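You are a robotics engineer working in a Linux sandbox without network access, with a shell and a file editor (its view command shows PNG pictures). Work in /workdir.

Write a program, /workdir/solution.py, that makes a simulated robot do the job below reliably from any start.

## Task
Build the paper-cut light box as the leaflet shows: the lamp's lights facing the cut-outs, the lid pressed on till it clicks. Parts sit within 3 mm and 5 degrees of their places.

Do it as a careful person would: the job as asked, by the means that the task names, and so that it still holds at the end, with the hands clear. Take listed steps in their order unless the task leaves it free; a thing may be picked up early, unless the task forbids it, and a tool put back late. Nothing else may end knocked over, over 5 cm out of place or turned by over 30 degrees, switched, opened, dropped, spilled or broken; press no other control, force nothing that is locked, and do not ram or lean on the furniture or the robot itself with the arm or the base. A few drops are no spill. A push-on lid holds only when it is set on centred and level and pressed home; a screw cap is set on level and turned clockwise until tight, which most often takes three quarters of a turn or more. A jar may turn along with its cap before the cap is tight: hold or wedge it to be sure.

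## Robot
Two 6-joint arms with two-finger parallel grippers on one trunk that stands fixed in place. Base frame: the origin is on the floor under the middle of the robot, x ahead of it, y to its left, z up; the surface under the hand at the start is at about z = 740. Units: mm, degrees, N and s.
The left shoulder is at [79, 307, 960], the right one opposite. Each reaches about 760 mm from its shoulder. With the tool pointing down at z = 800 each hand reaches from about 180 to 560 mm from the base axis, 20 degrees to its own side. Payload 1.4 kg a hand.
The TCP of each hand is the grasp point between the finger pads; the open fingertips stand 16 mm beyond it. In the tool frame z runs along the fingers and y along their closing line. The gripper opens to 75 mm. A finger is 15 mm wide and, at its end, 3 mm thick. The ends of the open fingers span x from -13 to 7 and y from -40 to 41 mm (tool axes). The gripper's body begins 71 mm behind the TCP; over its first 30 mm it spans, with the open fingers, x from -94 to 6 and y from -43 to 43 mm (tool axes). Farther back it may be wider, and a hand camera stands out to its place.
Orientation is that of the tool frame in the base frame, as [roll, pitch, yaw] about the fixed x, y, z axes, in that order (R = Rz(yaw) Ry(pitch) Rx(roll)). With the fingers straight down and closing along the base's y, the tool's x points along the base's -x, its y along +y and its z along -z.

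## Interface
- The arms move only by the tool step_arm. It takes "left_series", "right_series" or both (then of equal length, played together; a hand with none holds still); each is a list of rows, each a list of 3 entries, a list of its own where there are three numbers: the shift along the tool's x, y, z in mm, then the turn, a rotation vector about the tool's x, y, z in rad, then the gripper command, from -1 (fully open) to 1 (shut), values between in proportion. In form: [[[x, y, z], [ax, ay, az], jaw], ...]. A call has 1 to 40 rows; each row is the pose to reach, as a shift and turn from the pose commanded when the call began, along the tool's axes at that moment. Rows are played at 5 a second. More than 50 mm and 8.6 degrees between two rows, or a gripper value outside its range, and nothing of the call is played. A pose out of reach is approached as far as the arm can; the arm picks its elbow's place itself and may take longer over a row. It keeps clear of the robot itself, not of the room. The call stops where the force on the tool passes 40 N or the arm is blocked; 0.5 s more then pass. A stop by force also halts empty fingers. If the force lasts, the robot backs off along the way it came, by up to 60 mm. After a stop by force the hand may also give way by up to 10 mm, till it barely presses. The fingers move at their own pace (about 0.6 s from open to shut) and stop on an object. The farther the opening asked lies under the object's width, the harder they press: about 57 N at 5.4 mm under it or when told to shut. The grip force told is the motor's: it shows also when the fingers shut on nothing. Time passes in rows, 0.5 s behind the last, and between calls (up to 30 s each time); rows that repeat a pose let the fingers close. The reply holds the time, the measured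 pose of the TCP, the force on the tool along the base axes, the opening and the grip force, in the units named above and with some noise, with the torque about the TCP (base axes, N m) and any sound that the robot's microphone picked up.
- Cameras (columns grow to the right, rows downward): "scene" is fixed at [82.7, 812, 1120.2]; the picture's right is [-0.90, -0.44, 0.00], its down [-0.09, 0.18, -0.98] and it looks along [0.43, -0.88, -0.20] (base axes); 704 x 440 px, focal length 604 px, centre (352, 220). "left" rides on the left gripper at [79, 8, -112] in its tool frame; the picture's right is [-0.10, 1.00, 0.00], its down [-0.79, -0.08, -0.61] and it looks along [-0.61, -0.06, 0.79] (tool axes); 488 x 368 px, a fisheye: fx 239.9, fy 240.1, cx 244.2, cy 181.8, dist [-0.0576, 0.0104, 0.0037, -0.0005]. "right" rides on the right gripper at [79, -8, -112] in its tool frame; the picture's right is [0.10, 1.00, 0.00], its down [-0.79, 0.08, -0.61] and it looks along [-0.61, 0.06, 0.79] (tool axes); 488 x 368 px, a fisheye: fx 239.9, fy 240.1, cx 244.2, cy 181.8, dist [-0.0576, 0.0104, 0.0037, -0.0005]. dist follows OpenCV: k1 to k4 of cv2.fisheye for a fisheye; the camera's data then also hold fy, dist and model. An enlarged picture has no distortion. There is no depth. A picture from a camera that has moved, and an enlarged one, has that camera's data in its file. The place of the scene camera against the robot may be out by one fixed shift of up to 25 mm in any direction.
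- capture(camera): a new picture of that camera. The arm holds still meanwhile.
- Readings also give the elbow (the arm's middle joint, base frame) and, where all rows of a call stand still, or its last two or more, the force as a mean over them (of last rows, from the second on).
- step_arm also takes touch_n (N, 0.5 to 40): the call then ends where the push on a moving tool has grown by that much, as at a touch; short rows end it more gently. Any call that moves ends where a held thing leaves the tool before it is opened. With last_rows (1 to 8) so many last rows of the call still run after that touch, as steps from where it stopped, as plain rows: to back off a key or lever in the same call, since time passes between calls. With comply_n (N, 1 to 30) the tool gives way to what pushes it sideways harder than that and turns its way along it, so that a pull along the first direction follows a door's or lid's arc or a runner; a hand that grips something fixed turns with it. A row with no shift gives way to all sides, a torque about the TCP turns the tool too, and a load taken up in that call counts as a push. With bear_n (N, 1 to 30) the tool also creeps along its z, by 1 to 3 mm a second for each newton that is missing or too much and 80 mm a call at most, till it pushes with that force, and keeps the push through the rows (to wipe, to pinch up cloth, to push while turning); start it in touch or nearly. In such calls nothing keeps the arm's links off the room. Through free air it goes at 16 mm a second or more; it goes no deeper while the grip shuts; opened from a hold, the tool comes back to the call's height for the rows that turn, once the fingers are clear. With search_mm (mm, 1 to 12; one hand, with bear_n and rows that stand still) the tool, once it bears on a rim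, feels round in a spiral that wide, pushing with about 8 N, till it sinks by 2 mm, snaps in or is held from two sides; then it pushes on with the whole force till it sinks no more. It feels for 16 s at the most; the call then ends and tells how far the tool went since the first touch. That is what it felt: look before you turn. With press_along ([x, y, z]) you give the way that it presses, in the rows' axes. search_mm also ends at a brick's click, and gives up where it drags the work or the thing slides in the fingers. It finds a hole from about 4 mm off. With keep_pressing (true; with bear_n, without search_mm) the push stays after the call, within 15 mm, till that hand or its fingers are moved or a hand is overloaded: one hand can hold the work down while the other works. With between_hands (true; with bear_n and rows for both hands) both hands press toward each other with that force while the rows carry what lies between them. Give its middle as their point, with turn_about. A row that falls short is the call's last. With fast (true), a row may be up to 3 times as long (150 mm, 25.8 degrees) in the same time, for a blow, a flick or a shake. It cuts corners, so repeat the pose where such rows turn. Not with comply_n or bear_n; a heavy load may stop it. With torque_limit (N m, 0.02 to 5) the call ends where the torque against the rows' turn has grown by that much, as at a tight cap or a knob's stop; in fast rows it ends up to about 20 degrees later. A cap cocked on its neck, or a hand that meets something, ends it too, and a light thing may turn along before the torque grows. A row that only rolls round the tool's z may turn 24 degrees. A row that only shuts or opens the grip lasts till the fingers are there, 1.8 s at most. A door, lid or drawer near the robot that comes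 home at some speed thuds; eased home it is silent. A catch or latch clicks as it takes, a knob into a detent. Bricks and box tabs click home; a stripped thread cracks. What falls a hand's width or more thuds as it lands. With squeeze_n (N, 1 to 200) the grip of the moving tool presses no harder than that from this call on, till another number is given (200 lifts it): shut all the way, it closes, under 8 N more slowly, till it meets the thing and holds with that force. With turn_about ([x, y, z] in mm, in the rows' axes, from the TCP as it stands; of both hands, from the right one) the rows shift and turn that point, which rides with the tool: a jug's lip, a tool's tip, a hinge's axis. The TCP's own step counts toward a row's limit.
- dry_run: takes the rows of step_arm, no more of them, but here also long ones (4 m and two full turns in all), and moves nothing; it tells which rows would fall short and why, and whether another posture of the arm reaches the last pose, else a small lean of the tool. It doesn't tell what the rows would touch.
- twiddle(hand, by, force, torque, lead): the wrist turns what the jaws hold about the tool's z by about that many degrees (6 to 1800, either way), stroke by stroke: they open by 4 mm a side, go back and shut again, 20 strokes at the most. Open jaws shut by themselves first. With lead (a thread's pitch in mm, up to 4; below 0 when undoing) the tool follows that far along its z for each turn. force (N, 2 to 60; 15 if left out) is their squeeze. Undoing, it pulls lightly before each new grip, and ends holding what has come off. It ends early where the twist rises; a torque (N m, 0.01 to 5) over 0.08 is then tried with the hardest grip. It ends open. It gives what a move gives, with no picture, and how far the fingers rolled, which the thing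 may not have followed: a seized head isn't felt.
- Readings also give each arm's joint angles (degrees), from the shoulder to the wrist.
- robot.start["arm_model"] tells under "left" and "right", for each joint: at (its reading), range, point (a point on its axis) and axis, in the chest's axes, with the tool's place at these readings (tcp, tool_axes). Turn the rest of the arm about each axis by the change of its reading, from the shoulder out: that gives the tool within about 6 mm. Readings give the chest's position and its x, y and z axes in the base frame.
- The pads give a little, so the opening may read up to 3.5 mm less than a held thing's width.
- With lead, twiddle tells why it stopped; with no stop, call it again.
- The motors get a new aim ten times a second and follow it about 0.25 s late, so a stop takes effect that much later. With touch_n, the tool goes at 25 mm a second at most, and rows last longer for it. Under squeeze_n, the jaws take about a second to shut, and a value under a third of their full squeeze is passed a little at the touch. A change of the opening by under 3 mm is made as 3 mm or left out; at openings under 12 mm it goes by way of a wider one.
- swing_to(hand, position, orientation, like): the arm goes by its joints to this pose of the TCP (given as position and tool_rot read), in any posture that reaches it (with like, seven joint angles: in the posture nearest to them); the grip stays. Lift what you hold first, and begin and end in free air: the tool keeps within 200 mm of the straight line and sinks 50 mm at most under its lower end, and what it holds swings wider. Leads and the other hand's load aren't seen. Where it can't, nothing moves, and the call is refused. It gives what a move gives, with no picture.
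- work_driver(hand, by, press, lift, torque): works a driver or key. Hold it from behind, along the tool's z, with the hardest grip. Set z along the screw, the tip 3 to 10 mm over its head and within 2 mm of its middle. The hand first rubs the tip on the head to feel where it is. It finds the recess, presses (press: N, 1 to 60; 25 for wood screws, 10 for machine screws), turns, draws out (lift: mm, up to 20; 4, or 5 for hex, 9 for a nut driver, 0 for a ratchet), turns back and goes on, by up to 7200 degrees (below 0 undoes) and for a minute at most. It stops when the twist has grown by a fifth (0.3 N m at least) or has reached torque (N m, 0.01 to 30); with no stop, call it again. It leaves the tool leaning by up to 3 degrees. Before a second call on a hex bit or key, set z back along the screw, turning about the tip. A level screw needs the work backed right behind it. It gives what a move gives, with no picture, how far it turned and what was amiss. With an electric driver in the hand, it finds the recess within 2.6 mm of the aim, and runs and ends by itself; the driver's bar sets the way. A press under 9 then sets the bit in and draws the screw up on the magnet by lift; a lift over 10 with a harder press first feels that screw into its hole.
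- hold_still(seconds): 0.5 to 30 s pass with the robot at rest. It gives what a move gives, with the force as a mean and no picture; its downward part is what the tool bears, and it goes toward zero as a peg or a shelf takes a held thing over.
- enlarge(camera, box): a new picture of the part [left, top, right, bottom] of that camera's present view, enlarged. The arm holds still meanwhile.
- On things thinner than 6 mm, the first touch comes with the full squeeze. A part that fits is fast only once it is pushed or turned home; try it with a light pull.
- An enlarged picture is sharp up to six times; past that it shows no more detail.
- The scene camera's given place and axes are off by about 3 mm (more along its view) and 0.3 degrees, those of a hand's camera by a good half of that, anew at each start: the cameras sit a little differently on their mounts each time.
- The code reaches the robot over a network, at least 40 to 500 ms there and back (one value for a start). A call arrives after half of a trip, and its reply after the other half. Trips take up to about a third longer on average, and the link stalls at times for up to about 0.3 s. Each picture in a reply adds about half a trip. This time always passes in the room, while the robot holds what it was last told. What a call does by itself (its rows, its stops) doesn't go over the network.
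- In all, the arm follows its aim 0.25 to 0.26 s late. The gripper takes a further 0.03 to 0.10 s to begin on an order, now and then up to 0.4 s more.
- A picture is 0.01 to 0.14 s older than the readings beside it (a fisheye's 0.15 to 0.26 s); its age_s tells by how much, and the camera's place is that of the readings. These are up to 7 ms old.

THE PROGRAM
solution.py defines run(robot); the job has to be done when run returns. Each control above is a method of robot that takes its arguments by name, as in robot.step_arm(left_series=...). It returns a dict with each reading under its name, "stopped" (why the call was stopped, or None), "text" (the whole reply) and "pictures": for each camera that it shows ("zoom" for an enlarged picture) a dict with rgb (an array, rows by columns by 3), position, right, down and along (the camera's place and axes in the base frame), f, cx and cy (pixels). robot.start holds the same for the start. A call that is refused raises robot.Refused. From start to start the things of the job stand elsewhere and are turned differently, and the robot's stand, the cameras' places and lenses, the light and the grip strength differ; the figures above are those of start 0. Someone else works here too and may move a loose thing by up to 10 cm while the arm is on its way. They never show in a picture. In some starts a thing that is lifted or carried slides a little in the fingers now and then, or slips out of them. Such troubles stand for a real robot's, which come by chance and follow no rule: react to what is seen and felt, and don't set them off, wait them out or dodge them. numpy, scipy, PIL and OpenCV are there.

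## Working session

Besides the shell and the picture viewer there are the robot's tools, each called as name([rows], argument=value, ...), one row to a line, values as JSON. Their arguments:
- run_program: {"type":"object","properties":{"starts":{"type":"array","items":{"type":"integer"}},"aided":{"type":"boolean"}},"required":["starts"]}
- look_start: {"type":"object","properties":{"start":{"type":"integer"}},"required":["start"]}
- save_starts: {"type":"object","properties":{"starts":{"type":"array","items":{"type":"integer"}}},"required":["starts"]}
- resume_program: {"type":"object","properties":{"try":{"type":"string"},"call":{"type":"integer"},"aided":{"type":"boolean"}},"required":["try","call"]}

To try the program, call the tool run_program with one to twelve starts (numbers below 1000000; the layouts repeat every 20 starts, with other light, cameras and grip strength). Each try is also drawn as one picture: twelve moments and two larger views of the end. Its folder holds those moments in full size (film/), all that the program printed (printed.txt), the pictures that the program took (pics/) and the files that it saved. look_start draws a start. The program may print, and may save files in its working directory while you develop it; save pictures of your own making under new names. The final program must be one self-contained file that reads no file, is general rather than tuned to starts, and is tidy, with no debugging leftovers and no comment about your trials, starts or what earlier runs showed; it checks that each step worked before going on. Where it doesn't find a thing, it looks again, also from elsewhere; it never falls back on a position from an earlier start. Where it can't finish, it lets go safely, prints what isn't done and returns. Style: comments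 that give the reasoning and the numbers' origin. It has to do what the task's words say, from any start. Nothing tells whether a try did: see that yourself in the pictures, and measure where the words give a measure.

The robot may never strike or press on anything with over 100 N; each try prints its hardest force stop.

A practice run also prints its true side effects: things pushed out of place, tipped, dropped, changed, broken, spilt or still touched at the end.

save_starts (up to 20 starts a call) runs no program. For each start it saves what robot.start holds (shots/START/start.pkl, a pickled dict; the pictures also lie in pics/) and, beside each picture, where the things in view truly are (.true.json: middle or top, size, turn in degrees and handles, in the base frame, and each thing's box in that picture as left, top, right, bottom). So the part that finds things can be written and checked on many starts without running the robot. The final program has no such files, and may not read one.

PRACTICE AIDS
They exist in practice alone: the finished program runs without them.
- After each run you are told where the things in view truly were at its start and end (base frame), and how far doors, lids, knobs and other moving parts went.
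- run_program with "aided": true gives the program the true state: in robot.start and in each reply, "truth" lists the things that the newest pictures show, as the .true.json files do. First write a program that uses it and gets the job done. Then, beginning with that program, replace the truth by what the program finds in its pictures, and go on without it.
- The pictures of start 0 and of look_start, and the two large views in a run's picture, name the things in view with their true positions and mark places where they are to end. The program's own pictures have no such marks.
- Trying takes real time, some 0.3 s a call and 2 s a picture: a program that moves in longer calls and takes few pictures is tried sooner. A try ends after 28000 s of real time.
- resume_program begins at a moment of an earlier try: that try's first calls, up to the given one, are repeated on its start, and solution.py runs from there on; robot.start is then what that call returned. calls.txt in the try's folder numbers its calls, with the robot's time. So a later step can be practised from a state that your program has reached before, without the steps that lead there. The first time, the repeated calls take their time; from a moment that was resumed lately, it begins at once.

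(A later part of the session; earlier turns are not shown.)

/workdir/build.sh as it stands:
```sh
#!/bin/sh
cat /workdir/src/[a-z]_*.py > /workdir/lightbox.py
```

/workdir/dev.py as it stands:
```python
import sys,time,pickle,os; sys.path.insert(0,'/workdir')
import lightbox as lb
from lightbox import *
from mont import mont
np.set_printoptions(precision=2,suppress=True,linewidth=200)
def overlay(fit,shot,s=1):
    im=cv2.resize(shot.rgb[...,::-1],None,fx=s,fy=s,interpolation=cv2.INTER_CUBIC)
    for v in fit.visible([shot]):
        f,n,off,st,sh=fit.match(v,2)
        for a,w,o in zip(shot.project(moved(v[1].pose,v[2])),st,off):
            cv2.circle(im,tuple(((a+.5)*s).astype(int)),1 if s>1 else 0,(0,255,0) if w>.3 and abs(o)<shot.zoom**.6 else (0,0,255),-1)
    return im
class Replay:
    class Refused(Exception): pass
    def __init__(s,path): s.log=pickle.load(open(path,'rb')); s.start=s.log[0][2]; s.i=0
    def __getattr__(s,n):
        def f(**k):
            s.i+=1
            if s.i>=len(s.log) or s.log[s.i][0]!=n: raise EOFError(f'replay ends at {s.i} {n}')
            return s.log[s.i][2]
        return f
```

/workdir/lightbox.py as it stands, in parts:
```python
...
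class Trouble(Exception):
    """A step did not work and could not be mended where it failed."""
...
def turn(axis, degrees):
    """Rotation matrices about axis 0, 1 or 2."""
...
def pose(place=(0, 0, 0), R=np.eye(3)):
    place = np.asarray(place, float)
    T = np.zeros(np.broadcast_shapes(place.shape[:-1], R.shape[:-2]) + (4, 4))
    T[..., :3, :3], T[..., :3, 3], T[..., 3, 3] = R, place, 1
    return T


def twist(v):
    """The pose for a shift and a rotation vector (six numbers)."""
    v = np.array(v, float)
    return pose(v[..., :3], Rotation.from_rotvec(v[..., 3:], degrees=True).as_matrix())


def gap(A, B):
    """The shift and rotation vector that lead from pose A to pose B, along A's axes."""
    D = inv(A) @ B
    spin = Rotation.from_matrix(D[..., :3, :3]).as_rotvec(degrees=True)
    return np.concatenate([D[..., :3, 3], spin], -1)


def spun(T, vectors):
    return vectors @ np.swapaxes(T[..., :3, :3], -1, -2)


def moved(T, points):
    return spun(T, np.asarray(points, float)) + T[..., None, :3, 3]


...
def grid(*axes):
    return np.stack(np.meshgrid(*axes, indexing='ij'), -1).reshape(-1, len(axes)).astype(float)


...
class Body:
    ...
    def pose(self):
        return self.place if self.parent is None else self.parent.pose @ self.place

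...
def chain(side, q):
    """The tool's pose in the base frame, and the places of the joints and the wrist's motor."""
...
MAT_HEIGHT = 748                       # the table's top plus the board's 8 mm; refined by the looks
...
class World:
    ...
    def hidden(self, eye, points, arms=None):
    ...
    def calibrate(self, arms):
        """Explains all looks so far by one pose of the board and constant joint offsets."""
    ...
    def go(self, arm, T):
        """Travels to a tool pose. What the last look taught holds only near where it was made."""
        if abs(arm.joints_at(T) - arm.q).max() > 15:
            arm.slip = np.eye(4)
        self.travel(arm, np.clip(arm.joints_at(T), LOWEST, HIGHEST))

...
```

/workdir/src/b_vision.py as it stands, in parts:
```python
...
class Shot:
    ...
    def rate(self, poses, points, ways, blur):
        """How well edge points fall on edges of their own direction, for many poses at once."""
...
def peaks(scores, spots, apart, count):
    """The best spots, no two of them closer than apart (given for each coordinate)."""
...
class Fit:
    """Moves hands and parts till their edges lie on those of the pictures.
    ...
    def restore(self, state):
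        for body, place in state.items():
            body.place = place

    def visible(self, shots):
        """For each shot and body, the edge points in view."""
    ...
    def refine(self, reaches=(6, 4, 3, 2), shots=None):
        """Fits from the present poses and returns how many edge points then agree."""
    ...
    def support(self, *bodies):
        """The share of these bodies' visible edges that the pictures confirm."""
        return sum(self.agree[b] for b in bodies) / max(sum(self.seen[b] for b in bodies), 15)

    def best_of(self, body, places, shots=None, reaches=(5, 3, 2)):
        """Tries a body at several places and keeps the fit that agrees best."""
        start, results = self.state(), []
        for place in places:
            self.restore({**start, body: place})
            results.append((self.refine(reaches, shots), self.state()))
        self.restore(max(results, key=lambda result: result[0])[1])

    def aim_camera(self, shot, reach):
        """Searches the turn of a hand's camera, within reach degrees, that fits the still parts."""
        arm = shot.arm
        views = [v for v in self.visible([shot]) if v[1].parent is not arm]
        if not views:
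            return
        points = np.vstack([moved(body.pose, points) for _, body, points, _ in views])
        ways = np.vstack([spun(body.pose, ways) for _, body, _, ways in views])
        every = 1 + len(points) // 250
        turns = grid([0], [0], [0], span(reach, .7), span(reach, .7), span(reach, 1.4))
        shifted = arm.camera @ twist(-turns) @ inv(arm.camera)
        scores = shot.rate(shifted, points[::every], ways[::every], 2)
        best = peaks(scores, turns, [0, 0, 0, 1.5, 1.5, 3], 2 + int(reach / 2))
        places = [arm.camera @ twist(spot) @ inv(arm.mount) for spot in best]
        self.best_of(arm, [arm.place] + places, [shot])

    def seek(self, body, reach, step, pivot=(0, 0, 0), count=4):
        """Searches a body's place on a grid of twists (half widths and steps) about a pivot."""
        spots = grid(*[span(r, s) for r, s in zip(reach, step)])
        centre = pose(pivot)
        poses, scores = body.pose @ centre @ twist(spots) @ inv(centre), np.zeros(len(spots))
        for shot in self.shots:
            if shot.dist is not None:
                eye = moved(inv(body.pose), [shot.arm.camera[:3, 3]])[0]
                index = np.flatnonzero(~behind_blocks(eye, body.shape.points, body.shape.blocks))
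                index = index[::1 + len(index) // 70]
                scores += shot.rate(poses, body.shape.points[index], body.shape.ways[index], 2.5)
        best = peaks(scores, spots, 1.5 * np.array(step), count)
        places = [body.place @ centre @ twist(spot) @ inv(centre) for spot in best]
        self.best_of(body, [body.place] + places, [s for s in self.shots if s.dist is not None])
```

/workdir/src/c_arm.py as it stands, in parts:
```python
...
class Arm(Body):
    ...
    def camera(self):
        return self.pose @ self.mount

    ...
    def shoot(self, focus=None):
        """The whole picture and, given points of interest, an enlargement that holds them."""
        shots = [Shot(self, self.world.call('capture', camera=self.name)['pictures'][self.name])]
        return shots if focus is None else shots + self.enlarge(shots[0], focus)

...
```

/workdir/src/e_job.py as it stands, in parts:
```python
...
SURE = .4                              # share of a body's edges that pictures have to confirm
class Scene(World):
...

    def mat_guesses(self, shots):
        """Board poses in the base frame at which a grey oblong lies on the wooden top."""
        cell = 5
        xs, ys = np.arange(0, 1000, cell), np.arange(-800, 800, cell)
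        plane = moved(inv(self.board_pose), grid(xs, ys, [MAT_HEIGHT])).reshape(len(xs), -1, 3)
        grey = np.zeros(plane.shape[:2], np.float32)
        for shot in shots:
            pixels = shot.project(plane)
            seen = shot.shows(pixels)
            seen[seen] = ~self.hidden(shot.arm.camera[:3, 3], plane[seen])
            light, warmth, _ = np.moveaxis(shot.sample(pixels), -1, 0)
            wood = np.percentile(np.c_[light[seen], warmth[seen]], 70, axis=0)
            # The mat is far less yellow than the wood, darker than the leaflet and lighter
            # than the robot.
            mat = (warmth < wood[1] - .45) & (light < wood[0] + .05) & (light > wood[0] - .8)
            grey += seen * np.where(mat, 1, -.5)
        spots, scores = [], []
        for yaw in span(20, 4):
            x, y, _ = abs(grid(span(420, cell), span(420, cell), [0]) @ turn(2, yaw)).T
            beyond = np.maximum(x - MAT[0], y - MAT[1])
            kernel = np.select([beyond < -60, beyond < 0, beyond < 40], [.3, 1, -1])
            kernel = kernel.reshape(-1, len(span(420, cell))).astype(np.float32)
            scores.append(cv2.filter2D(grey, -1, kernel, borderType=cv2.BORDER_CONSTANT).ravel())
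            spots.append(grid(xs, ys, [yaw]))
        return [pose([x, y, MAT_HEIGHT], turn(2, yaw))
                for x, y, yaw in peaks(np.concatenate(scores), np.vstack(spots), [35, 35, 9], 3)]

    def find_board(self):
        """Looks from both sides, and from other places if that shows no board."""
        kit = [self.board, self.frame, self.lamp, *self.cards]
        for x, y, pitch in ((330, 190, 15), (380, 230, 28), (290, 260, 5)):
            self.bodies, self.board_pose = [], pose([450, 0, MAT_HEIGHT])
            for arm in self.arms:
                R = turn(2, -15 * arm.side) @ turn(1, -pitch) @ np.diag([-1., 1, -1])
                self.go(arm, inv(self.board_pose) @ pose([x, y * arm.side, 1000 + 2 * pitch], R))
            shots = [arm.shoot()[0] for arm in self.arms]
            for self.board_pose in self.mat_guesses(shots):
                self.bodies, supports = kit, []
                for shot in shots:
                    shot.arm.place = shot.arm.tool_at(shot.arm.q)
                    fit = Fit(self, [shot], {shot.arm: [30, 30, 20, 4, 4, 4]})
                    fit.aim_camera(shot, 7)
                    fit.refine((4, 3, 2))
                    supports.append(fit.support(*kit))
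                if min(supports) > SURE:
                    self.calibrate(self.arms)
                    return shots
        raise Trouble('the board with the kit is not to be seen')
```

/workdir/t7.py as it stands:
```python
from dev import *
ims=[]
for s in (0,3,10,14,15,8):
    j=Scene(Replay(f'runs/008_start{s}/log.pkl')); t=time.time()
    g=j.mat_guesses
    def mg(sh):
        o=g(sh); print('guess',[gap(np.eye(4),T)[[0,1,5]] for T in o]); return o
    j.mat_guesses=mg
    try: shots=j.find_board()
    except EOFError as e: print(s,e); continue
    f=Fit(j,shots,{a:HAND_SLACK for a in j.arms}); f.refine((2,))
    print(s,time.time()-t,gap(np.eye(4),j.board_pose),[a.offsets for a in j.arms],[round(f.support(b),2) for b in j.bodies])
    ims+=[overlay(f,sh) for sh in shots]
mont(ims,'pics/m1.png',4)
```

View /workdir/pics/m1.png

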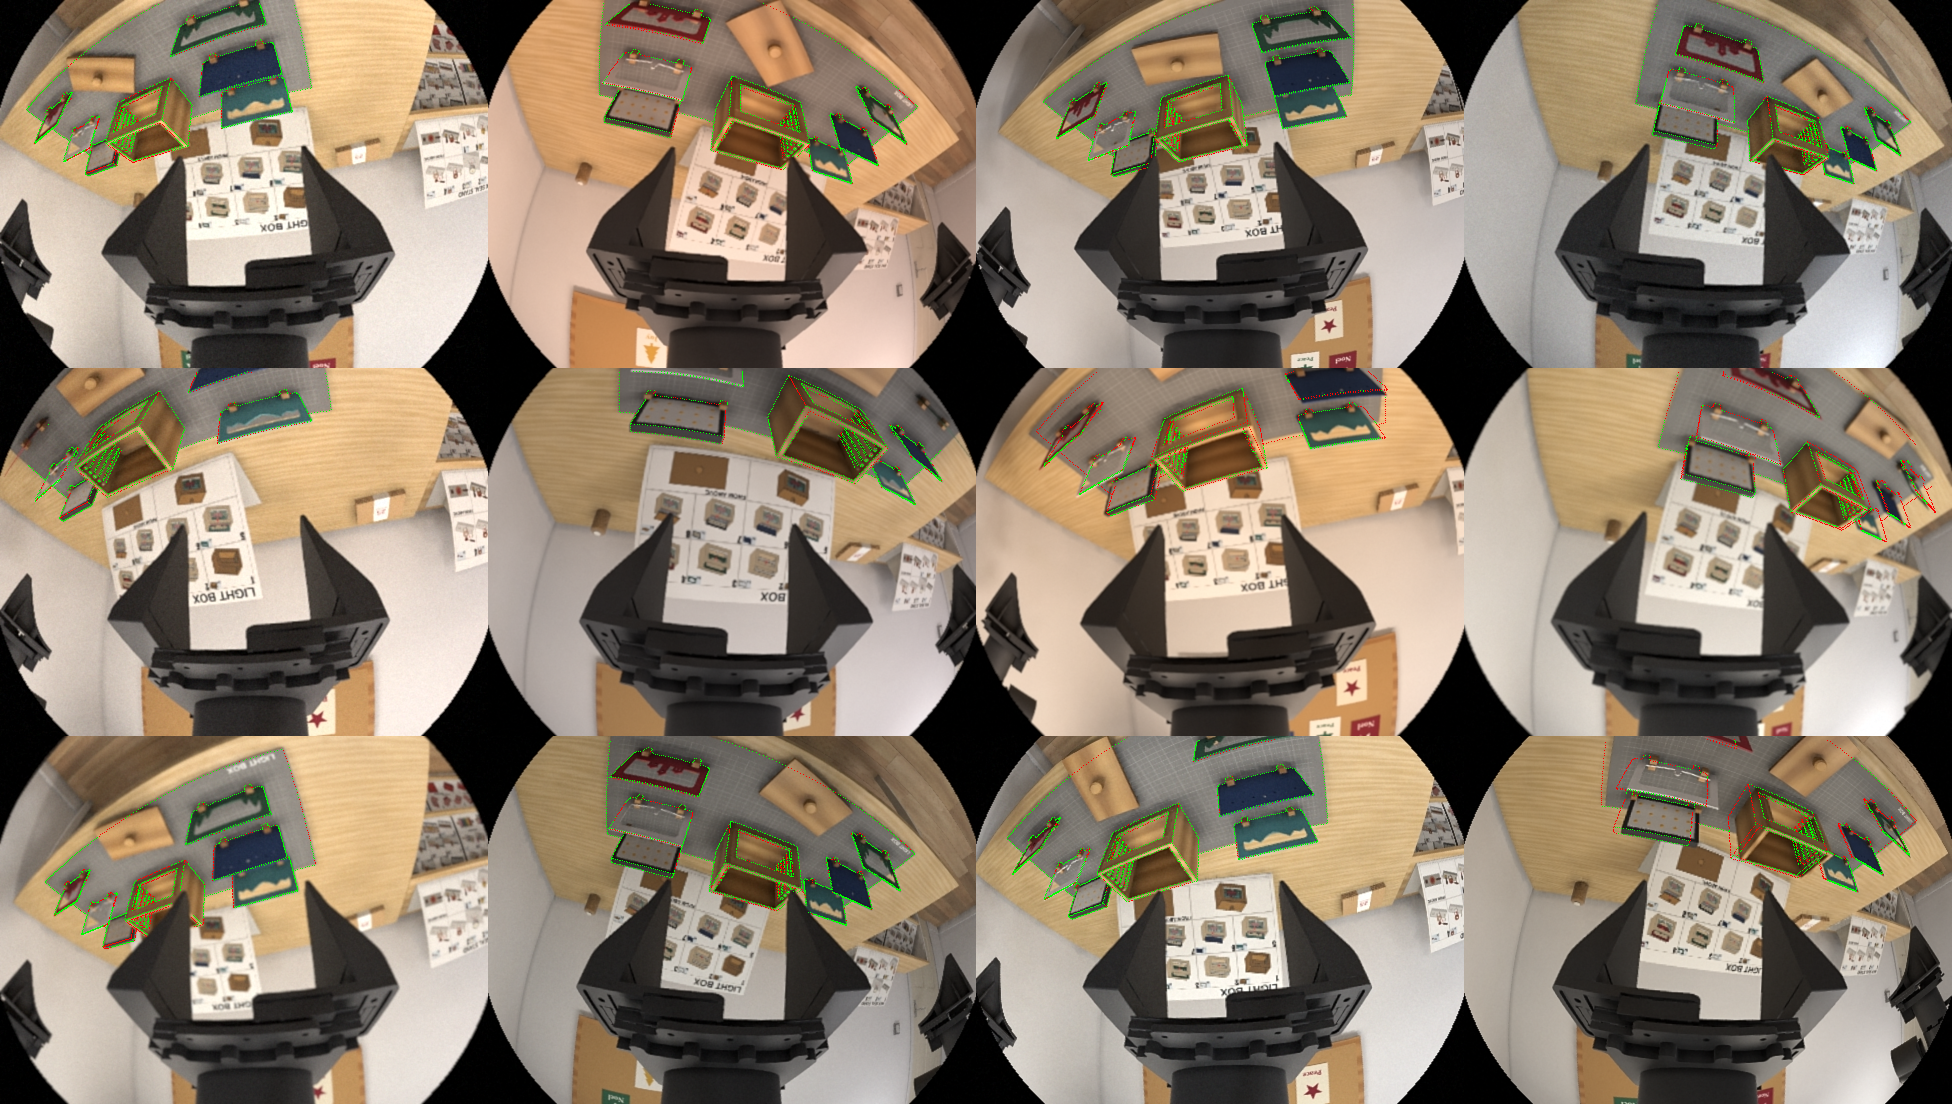

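```bash
cd /workdir && python3 - <<'EOF'
s=open('src/e_job.py').read()
s=s[:s.index("    def mat_guesses")]+'''    def find_board(self):
        """Looks from both sides, and from other places if that shows no board."""
        kit = [self.board, self.frame, self.lamp, *self.cards]
        for x, y, pitch in ((330, 190, 15), (380, 230, 28), (290, 260, 5)):
            self.bodies = []
            for arm in self.arms:
                R = turn(2, -15 * arm.side) @ turn(1, -pitch) @ np.diag([-1., 1, -1])
                self.go(arm, inv(self.board_pose) @ pose([x, y * arm.side, 1000 + 2 * pitch], R))
            shots, supports = [arm.shoot()[0] for arm in self.arms], []
            self.bodies = kit
            for shot in shots:
                fit = Fit(self, [shot], {shot.arm: [100, 100, 15, 4, 4, 8]})
                fit.sweep_table(shot)
                fit.aim_camera(shot, 3)
                supports.append(fit.support(self.board))
            # Each camera puts the board somewhere in the base frame; the two have to agree.
            boards = [chain(arm.side, arm.q)[0] @ inv(arm.pose) for arm in self.arms]
            print(supports, gap(*boards))
            if min(supports) > SURE and norm(gap(*boards)[:3]) < 80:
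                self.board_pose = pose([*boards[0][:2, 3], MAT_HEIGHT])
                self.calibrate(self.arms)
                return shots
        raise Trouble('the board with the kit is not to be seen')
'''
open('src/e_job.py','w').write(s)
s=open('src/b_vision.py').read()
old=s[s.index("    def aim_camera"):s.index("    def seek")]
new='''    def search_camera(self, shot, edges, origin, reach, step, count, blur):
        """Shifts the still parts' edges over a grid of twists about an origin, then fits the
        camera from the best few."""
        points = np.vstack([moved(body.pose, points) for body, points, _ in edges])
        ways = np.vstack([spun(body.pose, ways) for body, _, ways in edges])
        every = 1 + len(points) // 250
        spots = grid(*map(span, reach, step))
        scores = shot.rate(origin @ twist(spots) @ inv(origin), points[::every], ways[::every], blur)
        best = twist(peaks(scores, spots, 2.1 * np.array(step), count))
        places = origin @ inv(best) @ inv(origin) @ shot.arm.place
        self.best_of(shot.arm, [shot.arm.place, *places], [shot], (3 * blur, 2 * blur, 3, 2))

    def sweep_table(self, shot):
        """Finds the kit anywhere within the arms' reach."""
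        edges = []
        for body in self.world.bodies:
            index = ~self.world.hidden(shot.arm.camera[:3, 3], moved(body.pose, body.shape.points), [])
            edges.append((body, body.shape.points[index], body.shape.ways[index]))
        self.search_camera(shot, edges, pose(), (200, 200, 0, 0, 0, 12), (8, 8, 1, 1, 1, 3), 8, 3)

    def aim_camera(self, shot, degrees):
        """Finds by how much a camera is turned from where it is read."""
        edges = [view[1:] for view in self.visible([shot]) if view[1].parent is not shot.arm]
        if edges:
            self.search_camera(shot, edges, shot.arm.camera, [0] * 3 + [degrees] * 3,
                               (1, 1, 1, .7, .7, 1.4), 2 + int(degrees / 2), 2)

'''
open('src/b_vision.py','w').write(s.replace(old,new))
s=open('t7.py').read()
s=s[:s.index("    g=j.mat")]+s[s.index("    try: shots"):]
open('t7.py','w').write(s.replace("[round(f.support(b),2) for b in j.bodies]","np.array([f.support(b) for b in j.bodies])"))
EOF
./build.sh; python3 t7.py
```

```text
[np.float64(0.35214407511066803), np.float64(0.3542015723742168)] [47.99  2.25 26.93 -0.22 -5.93  0.11]
0 replay ends at 5 step_arm
[np.float64(0.4569720705004453), np.float64(0.3396889809541092)] [-5.27 -9.7  -1.08 -1.17  0.51 -0.16]
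3 replay ends at 5 step_arm
[np.float64(0.21790130672175967), np.float64(0.35169062204016915)] [ -8.54 -22.04  -0.71  -3.92  -0.27   4.91]
10 replay ends at 5 step_arm
[np.float64(0.33896419222142854), np.float64(0.26748350544621075)] [  8.93 -34.8   -1.73  -3.55  -2.2   -2.32]
14 replay ends at 5 step_arm
[np.float64(0.3117471273511487), np.float64(0.3534935895413596)] [-32.34  30.13 -21.85   4.8    4.72  -2.3 ]
15 replay ends at 5 step_arm
[np.float64(0.23080834943306708), np.float64(0.3971949478099891)] [-26.28 -20.21 -36.31  -3.58   5.88  -0.23]
8 replay ends at 5 step_armTraceback (most recent call last):
  File "/workdir/t7.py", line 10, in <module>
    mont(ims,'pics/m1.png',4)
    ~~~~^^^^^^^^^^^^^^^^^^^^^
  File "/workdir/mont.py", line 5, in mont
    H=max(i.shape[0] for i in ims); W=max(i.shape[1] for i in ims)
ValueError: max() iterable argument is empty
```

```bash
cd /workdir && python3 - <<'EOF'
s=open('src/b_vision.py').read()
s=s.replace("""        self.restore(max(results, key=lambda result: result[0])[1])
""","""        self.restore(max(results, key=lambda result: result[0])[1])
        self.refine((3, 2), shots)
""")
open('src/b_vision.py','w').write(s)
EOF
./build.sh; python3 t7.py
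```

```text
[np.float64(0.7401641779866678), np.float64(0.7522664645909307)] [48.01  2.25 26.9  -0.21 -5.94  0.11]
0 6.181516408920288 [470.6  -76.17 745.89   0.06  -0.06  -1.7 ] [array([-0.1 , -0.84, -0.65, -1.44,  0.62, -0.35]), array([-0.2 ,  0.  , -0.06,  2.39, -0.86,  0.21])] [0.75 0.66 0.73 0.54 0.77 0.77 0.74 0.73]
[np.float64(0.8192494834639755), np.float64(0.7854407527527822)] [-5.23 -9.7  -1.17 -1.15  0.5  -0.15]
3 6.441963195800781 [522.75  74.7  747.25  -0.01   0.01   0.44] [array([ 0.11, -0.58, -0.64, -0.12, -0.19,  0.09]), array([ 0.08, -0.48, -0.53, -0.62,  0.16, -0.03])] [0.8  0.64 0.8  0.51 0.82 0.76 0.76 0.75]
[np.float64(0.7700078383602385), np.float64(0.6851134095487794)] [ -8.29 -21.63  -1.34  -3.86  -0.16   5.07]
10 5.9221625328063965 [327.36 -26.11 746.83  -0.04  -0.05   0.17] [array([-0.55, -0.47, -0.14,  0.29, -0.72,  1.2 ]), array([-1.6 ,  0.  , -0.4 , -0.15, -1.26,  2.69])] [0.75 0.75 0.68 0.64 0.   0.   0.7  0.64]
[np.float64(0.714361470897112), np.float64(0.6147984209488538)] [  9.   -34.81  -1.87  -3.51  -2.23  -2.32]
14 6.84091854095459 [426.19 123.64 749.85   0.04   0.09  -0.44] [array([ 1.08, -1.25, -0.33, -1.94, -0.75, -0.83]), array([-0.34, -0.37, -0.86, -0.5 , -1.11,  0.25])] [0.66 0.6  0.74 0.38 0.74 0.71 0.66 0.55]
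[np.float64(0.666271605990229), np.float64(0.7405883509120089)] [-32.32  30.15 -21.88   4.8    4.72  -2.3 ]
15 7.3420116901397705 [515.88 -73.86 743.71  -0.08  -0.16   1.07] [array([-0.19,  0.77,  0.23,  3.94,  0.16, -0.35]), array([ 0.97, -0.07,  0.44,  0.55,  1.54, -1.83])] [0.7  0.59 0.7  0.53 0.79 0.79 0.75 0.72]
[np.float64(0.7462860706342546), np.float64(0.7493439796343205)] [-26.18 -20.24 -36.42  -3.54   5.77  -0.25]
8 6.825149059295654 [420.03  29.25 747.24  -0.23  -0.06   1.02] [array([-1.7 ,  0.6 ,  0.11,  2.51, -0.61,  0.19]), array([ 0.38, -1.67, -0.15, -1.36, -3.05, -0.18])] [0.75 0.77 0.87 0.65 0.72 0.76 0.76 0.77]
```

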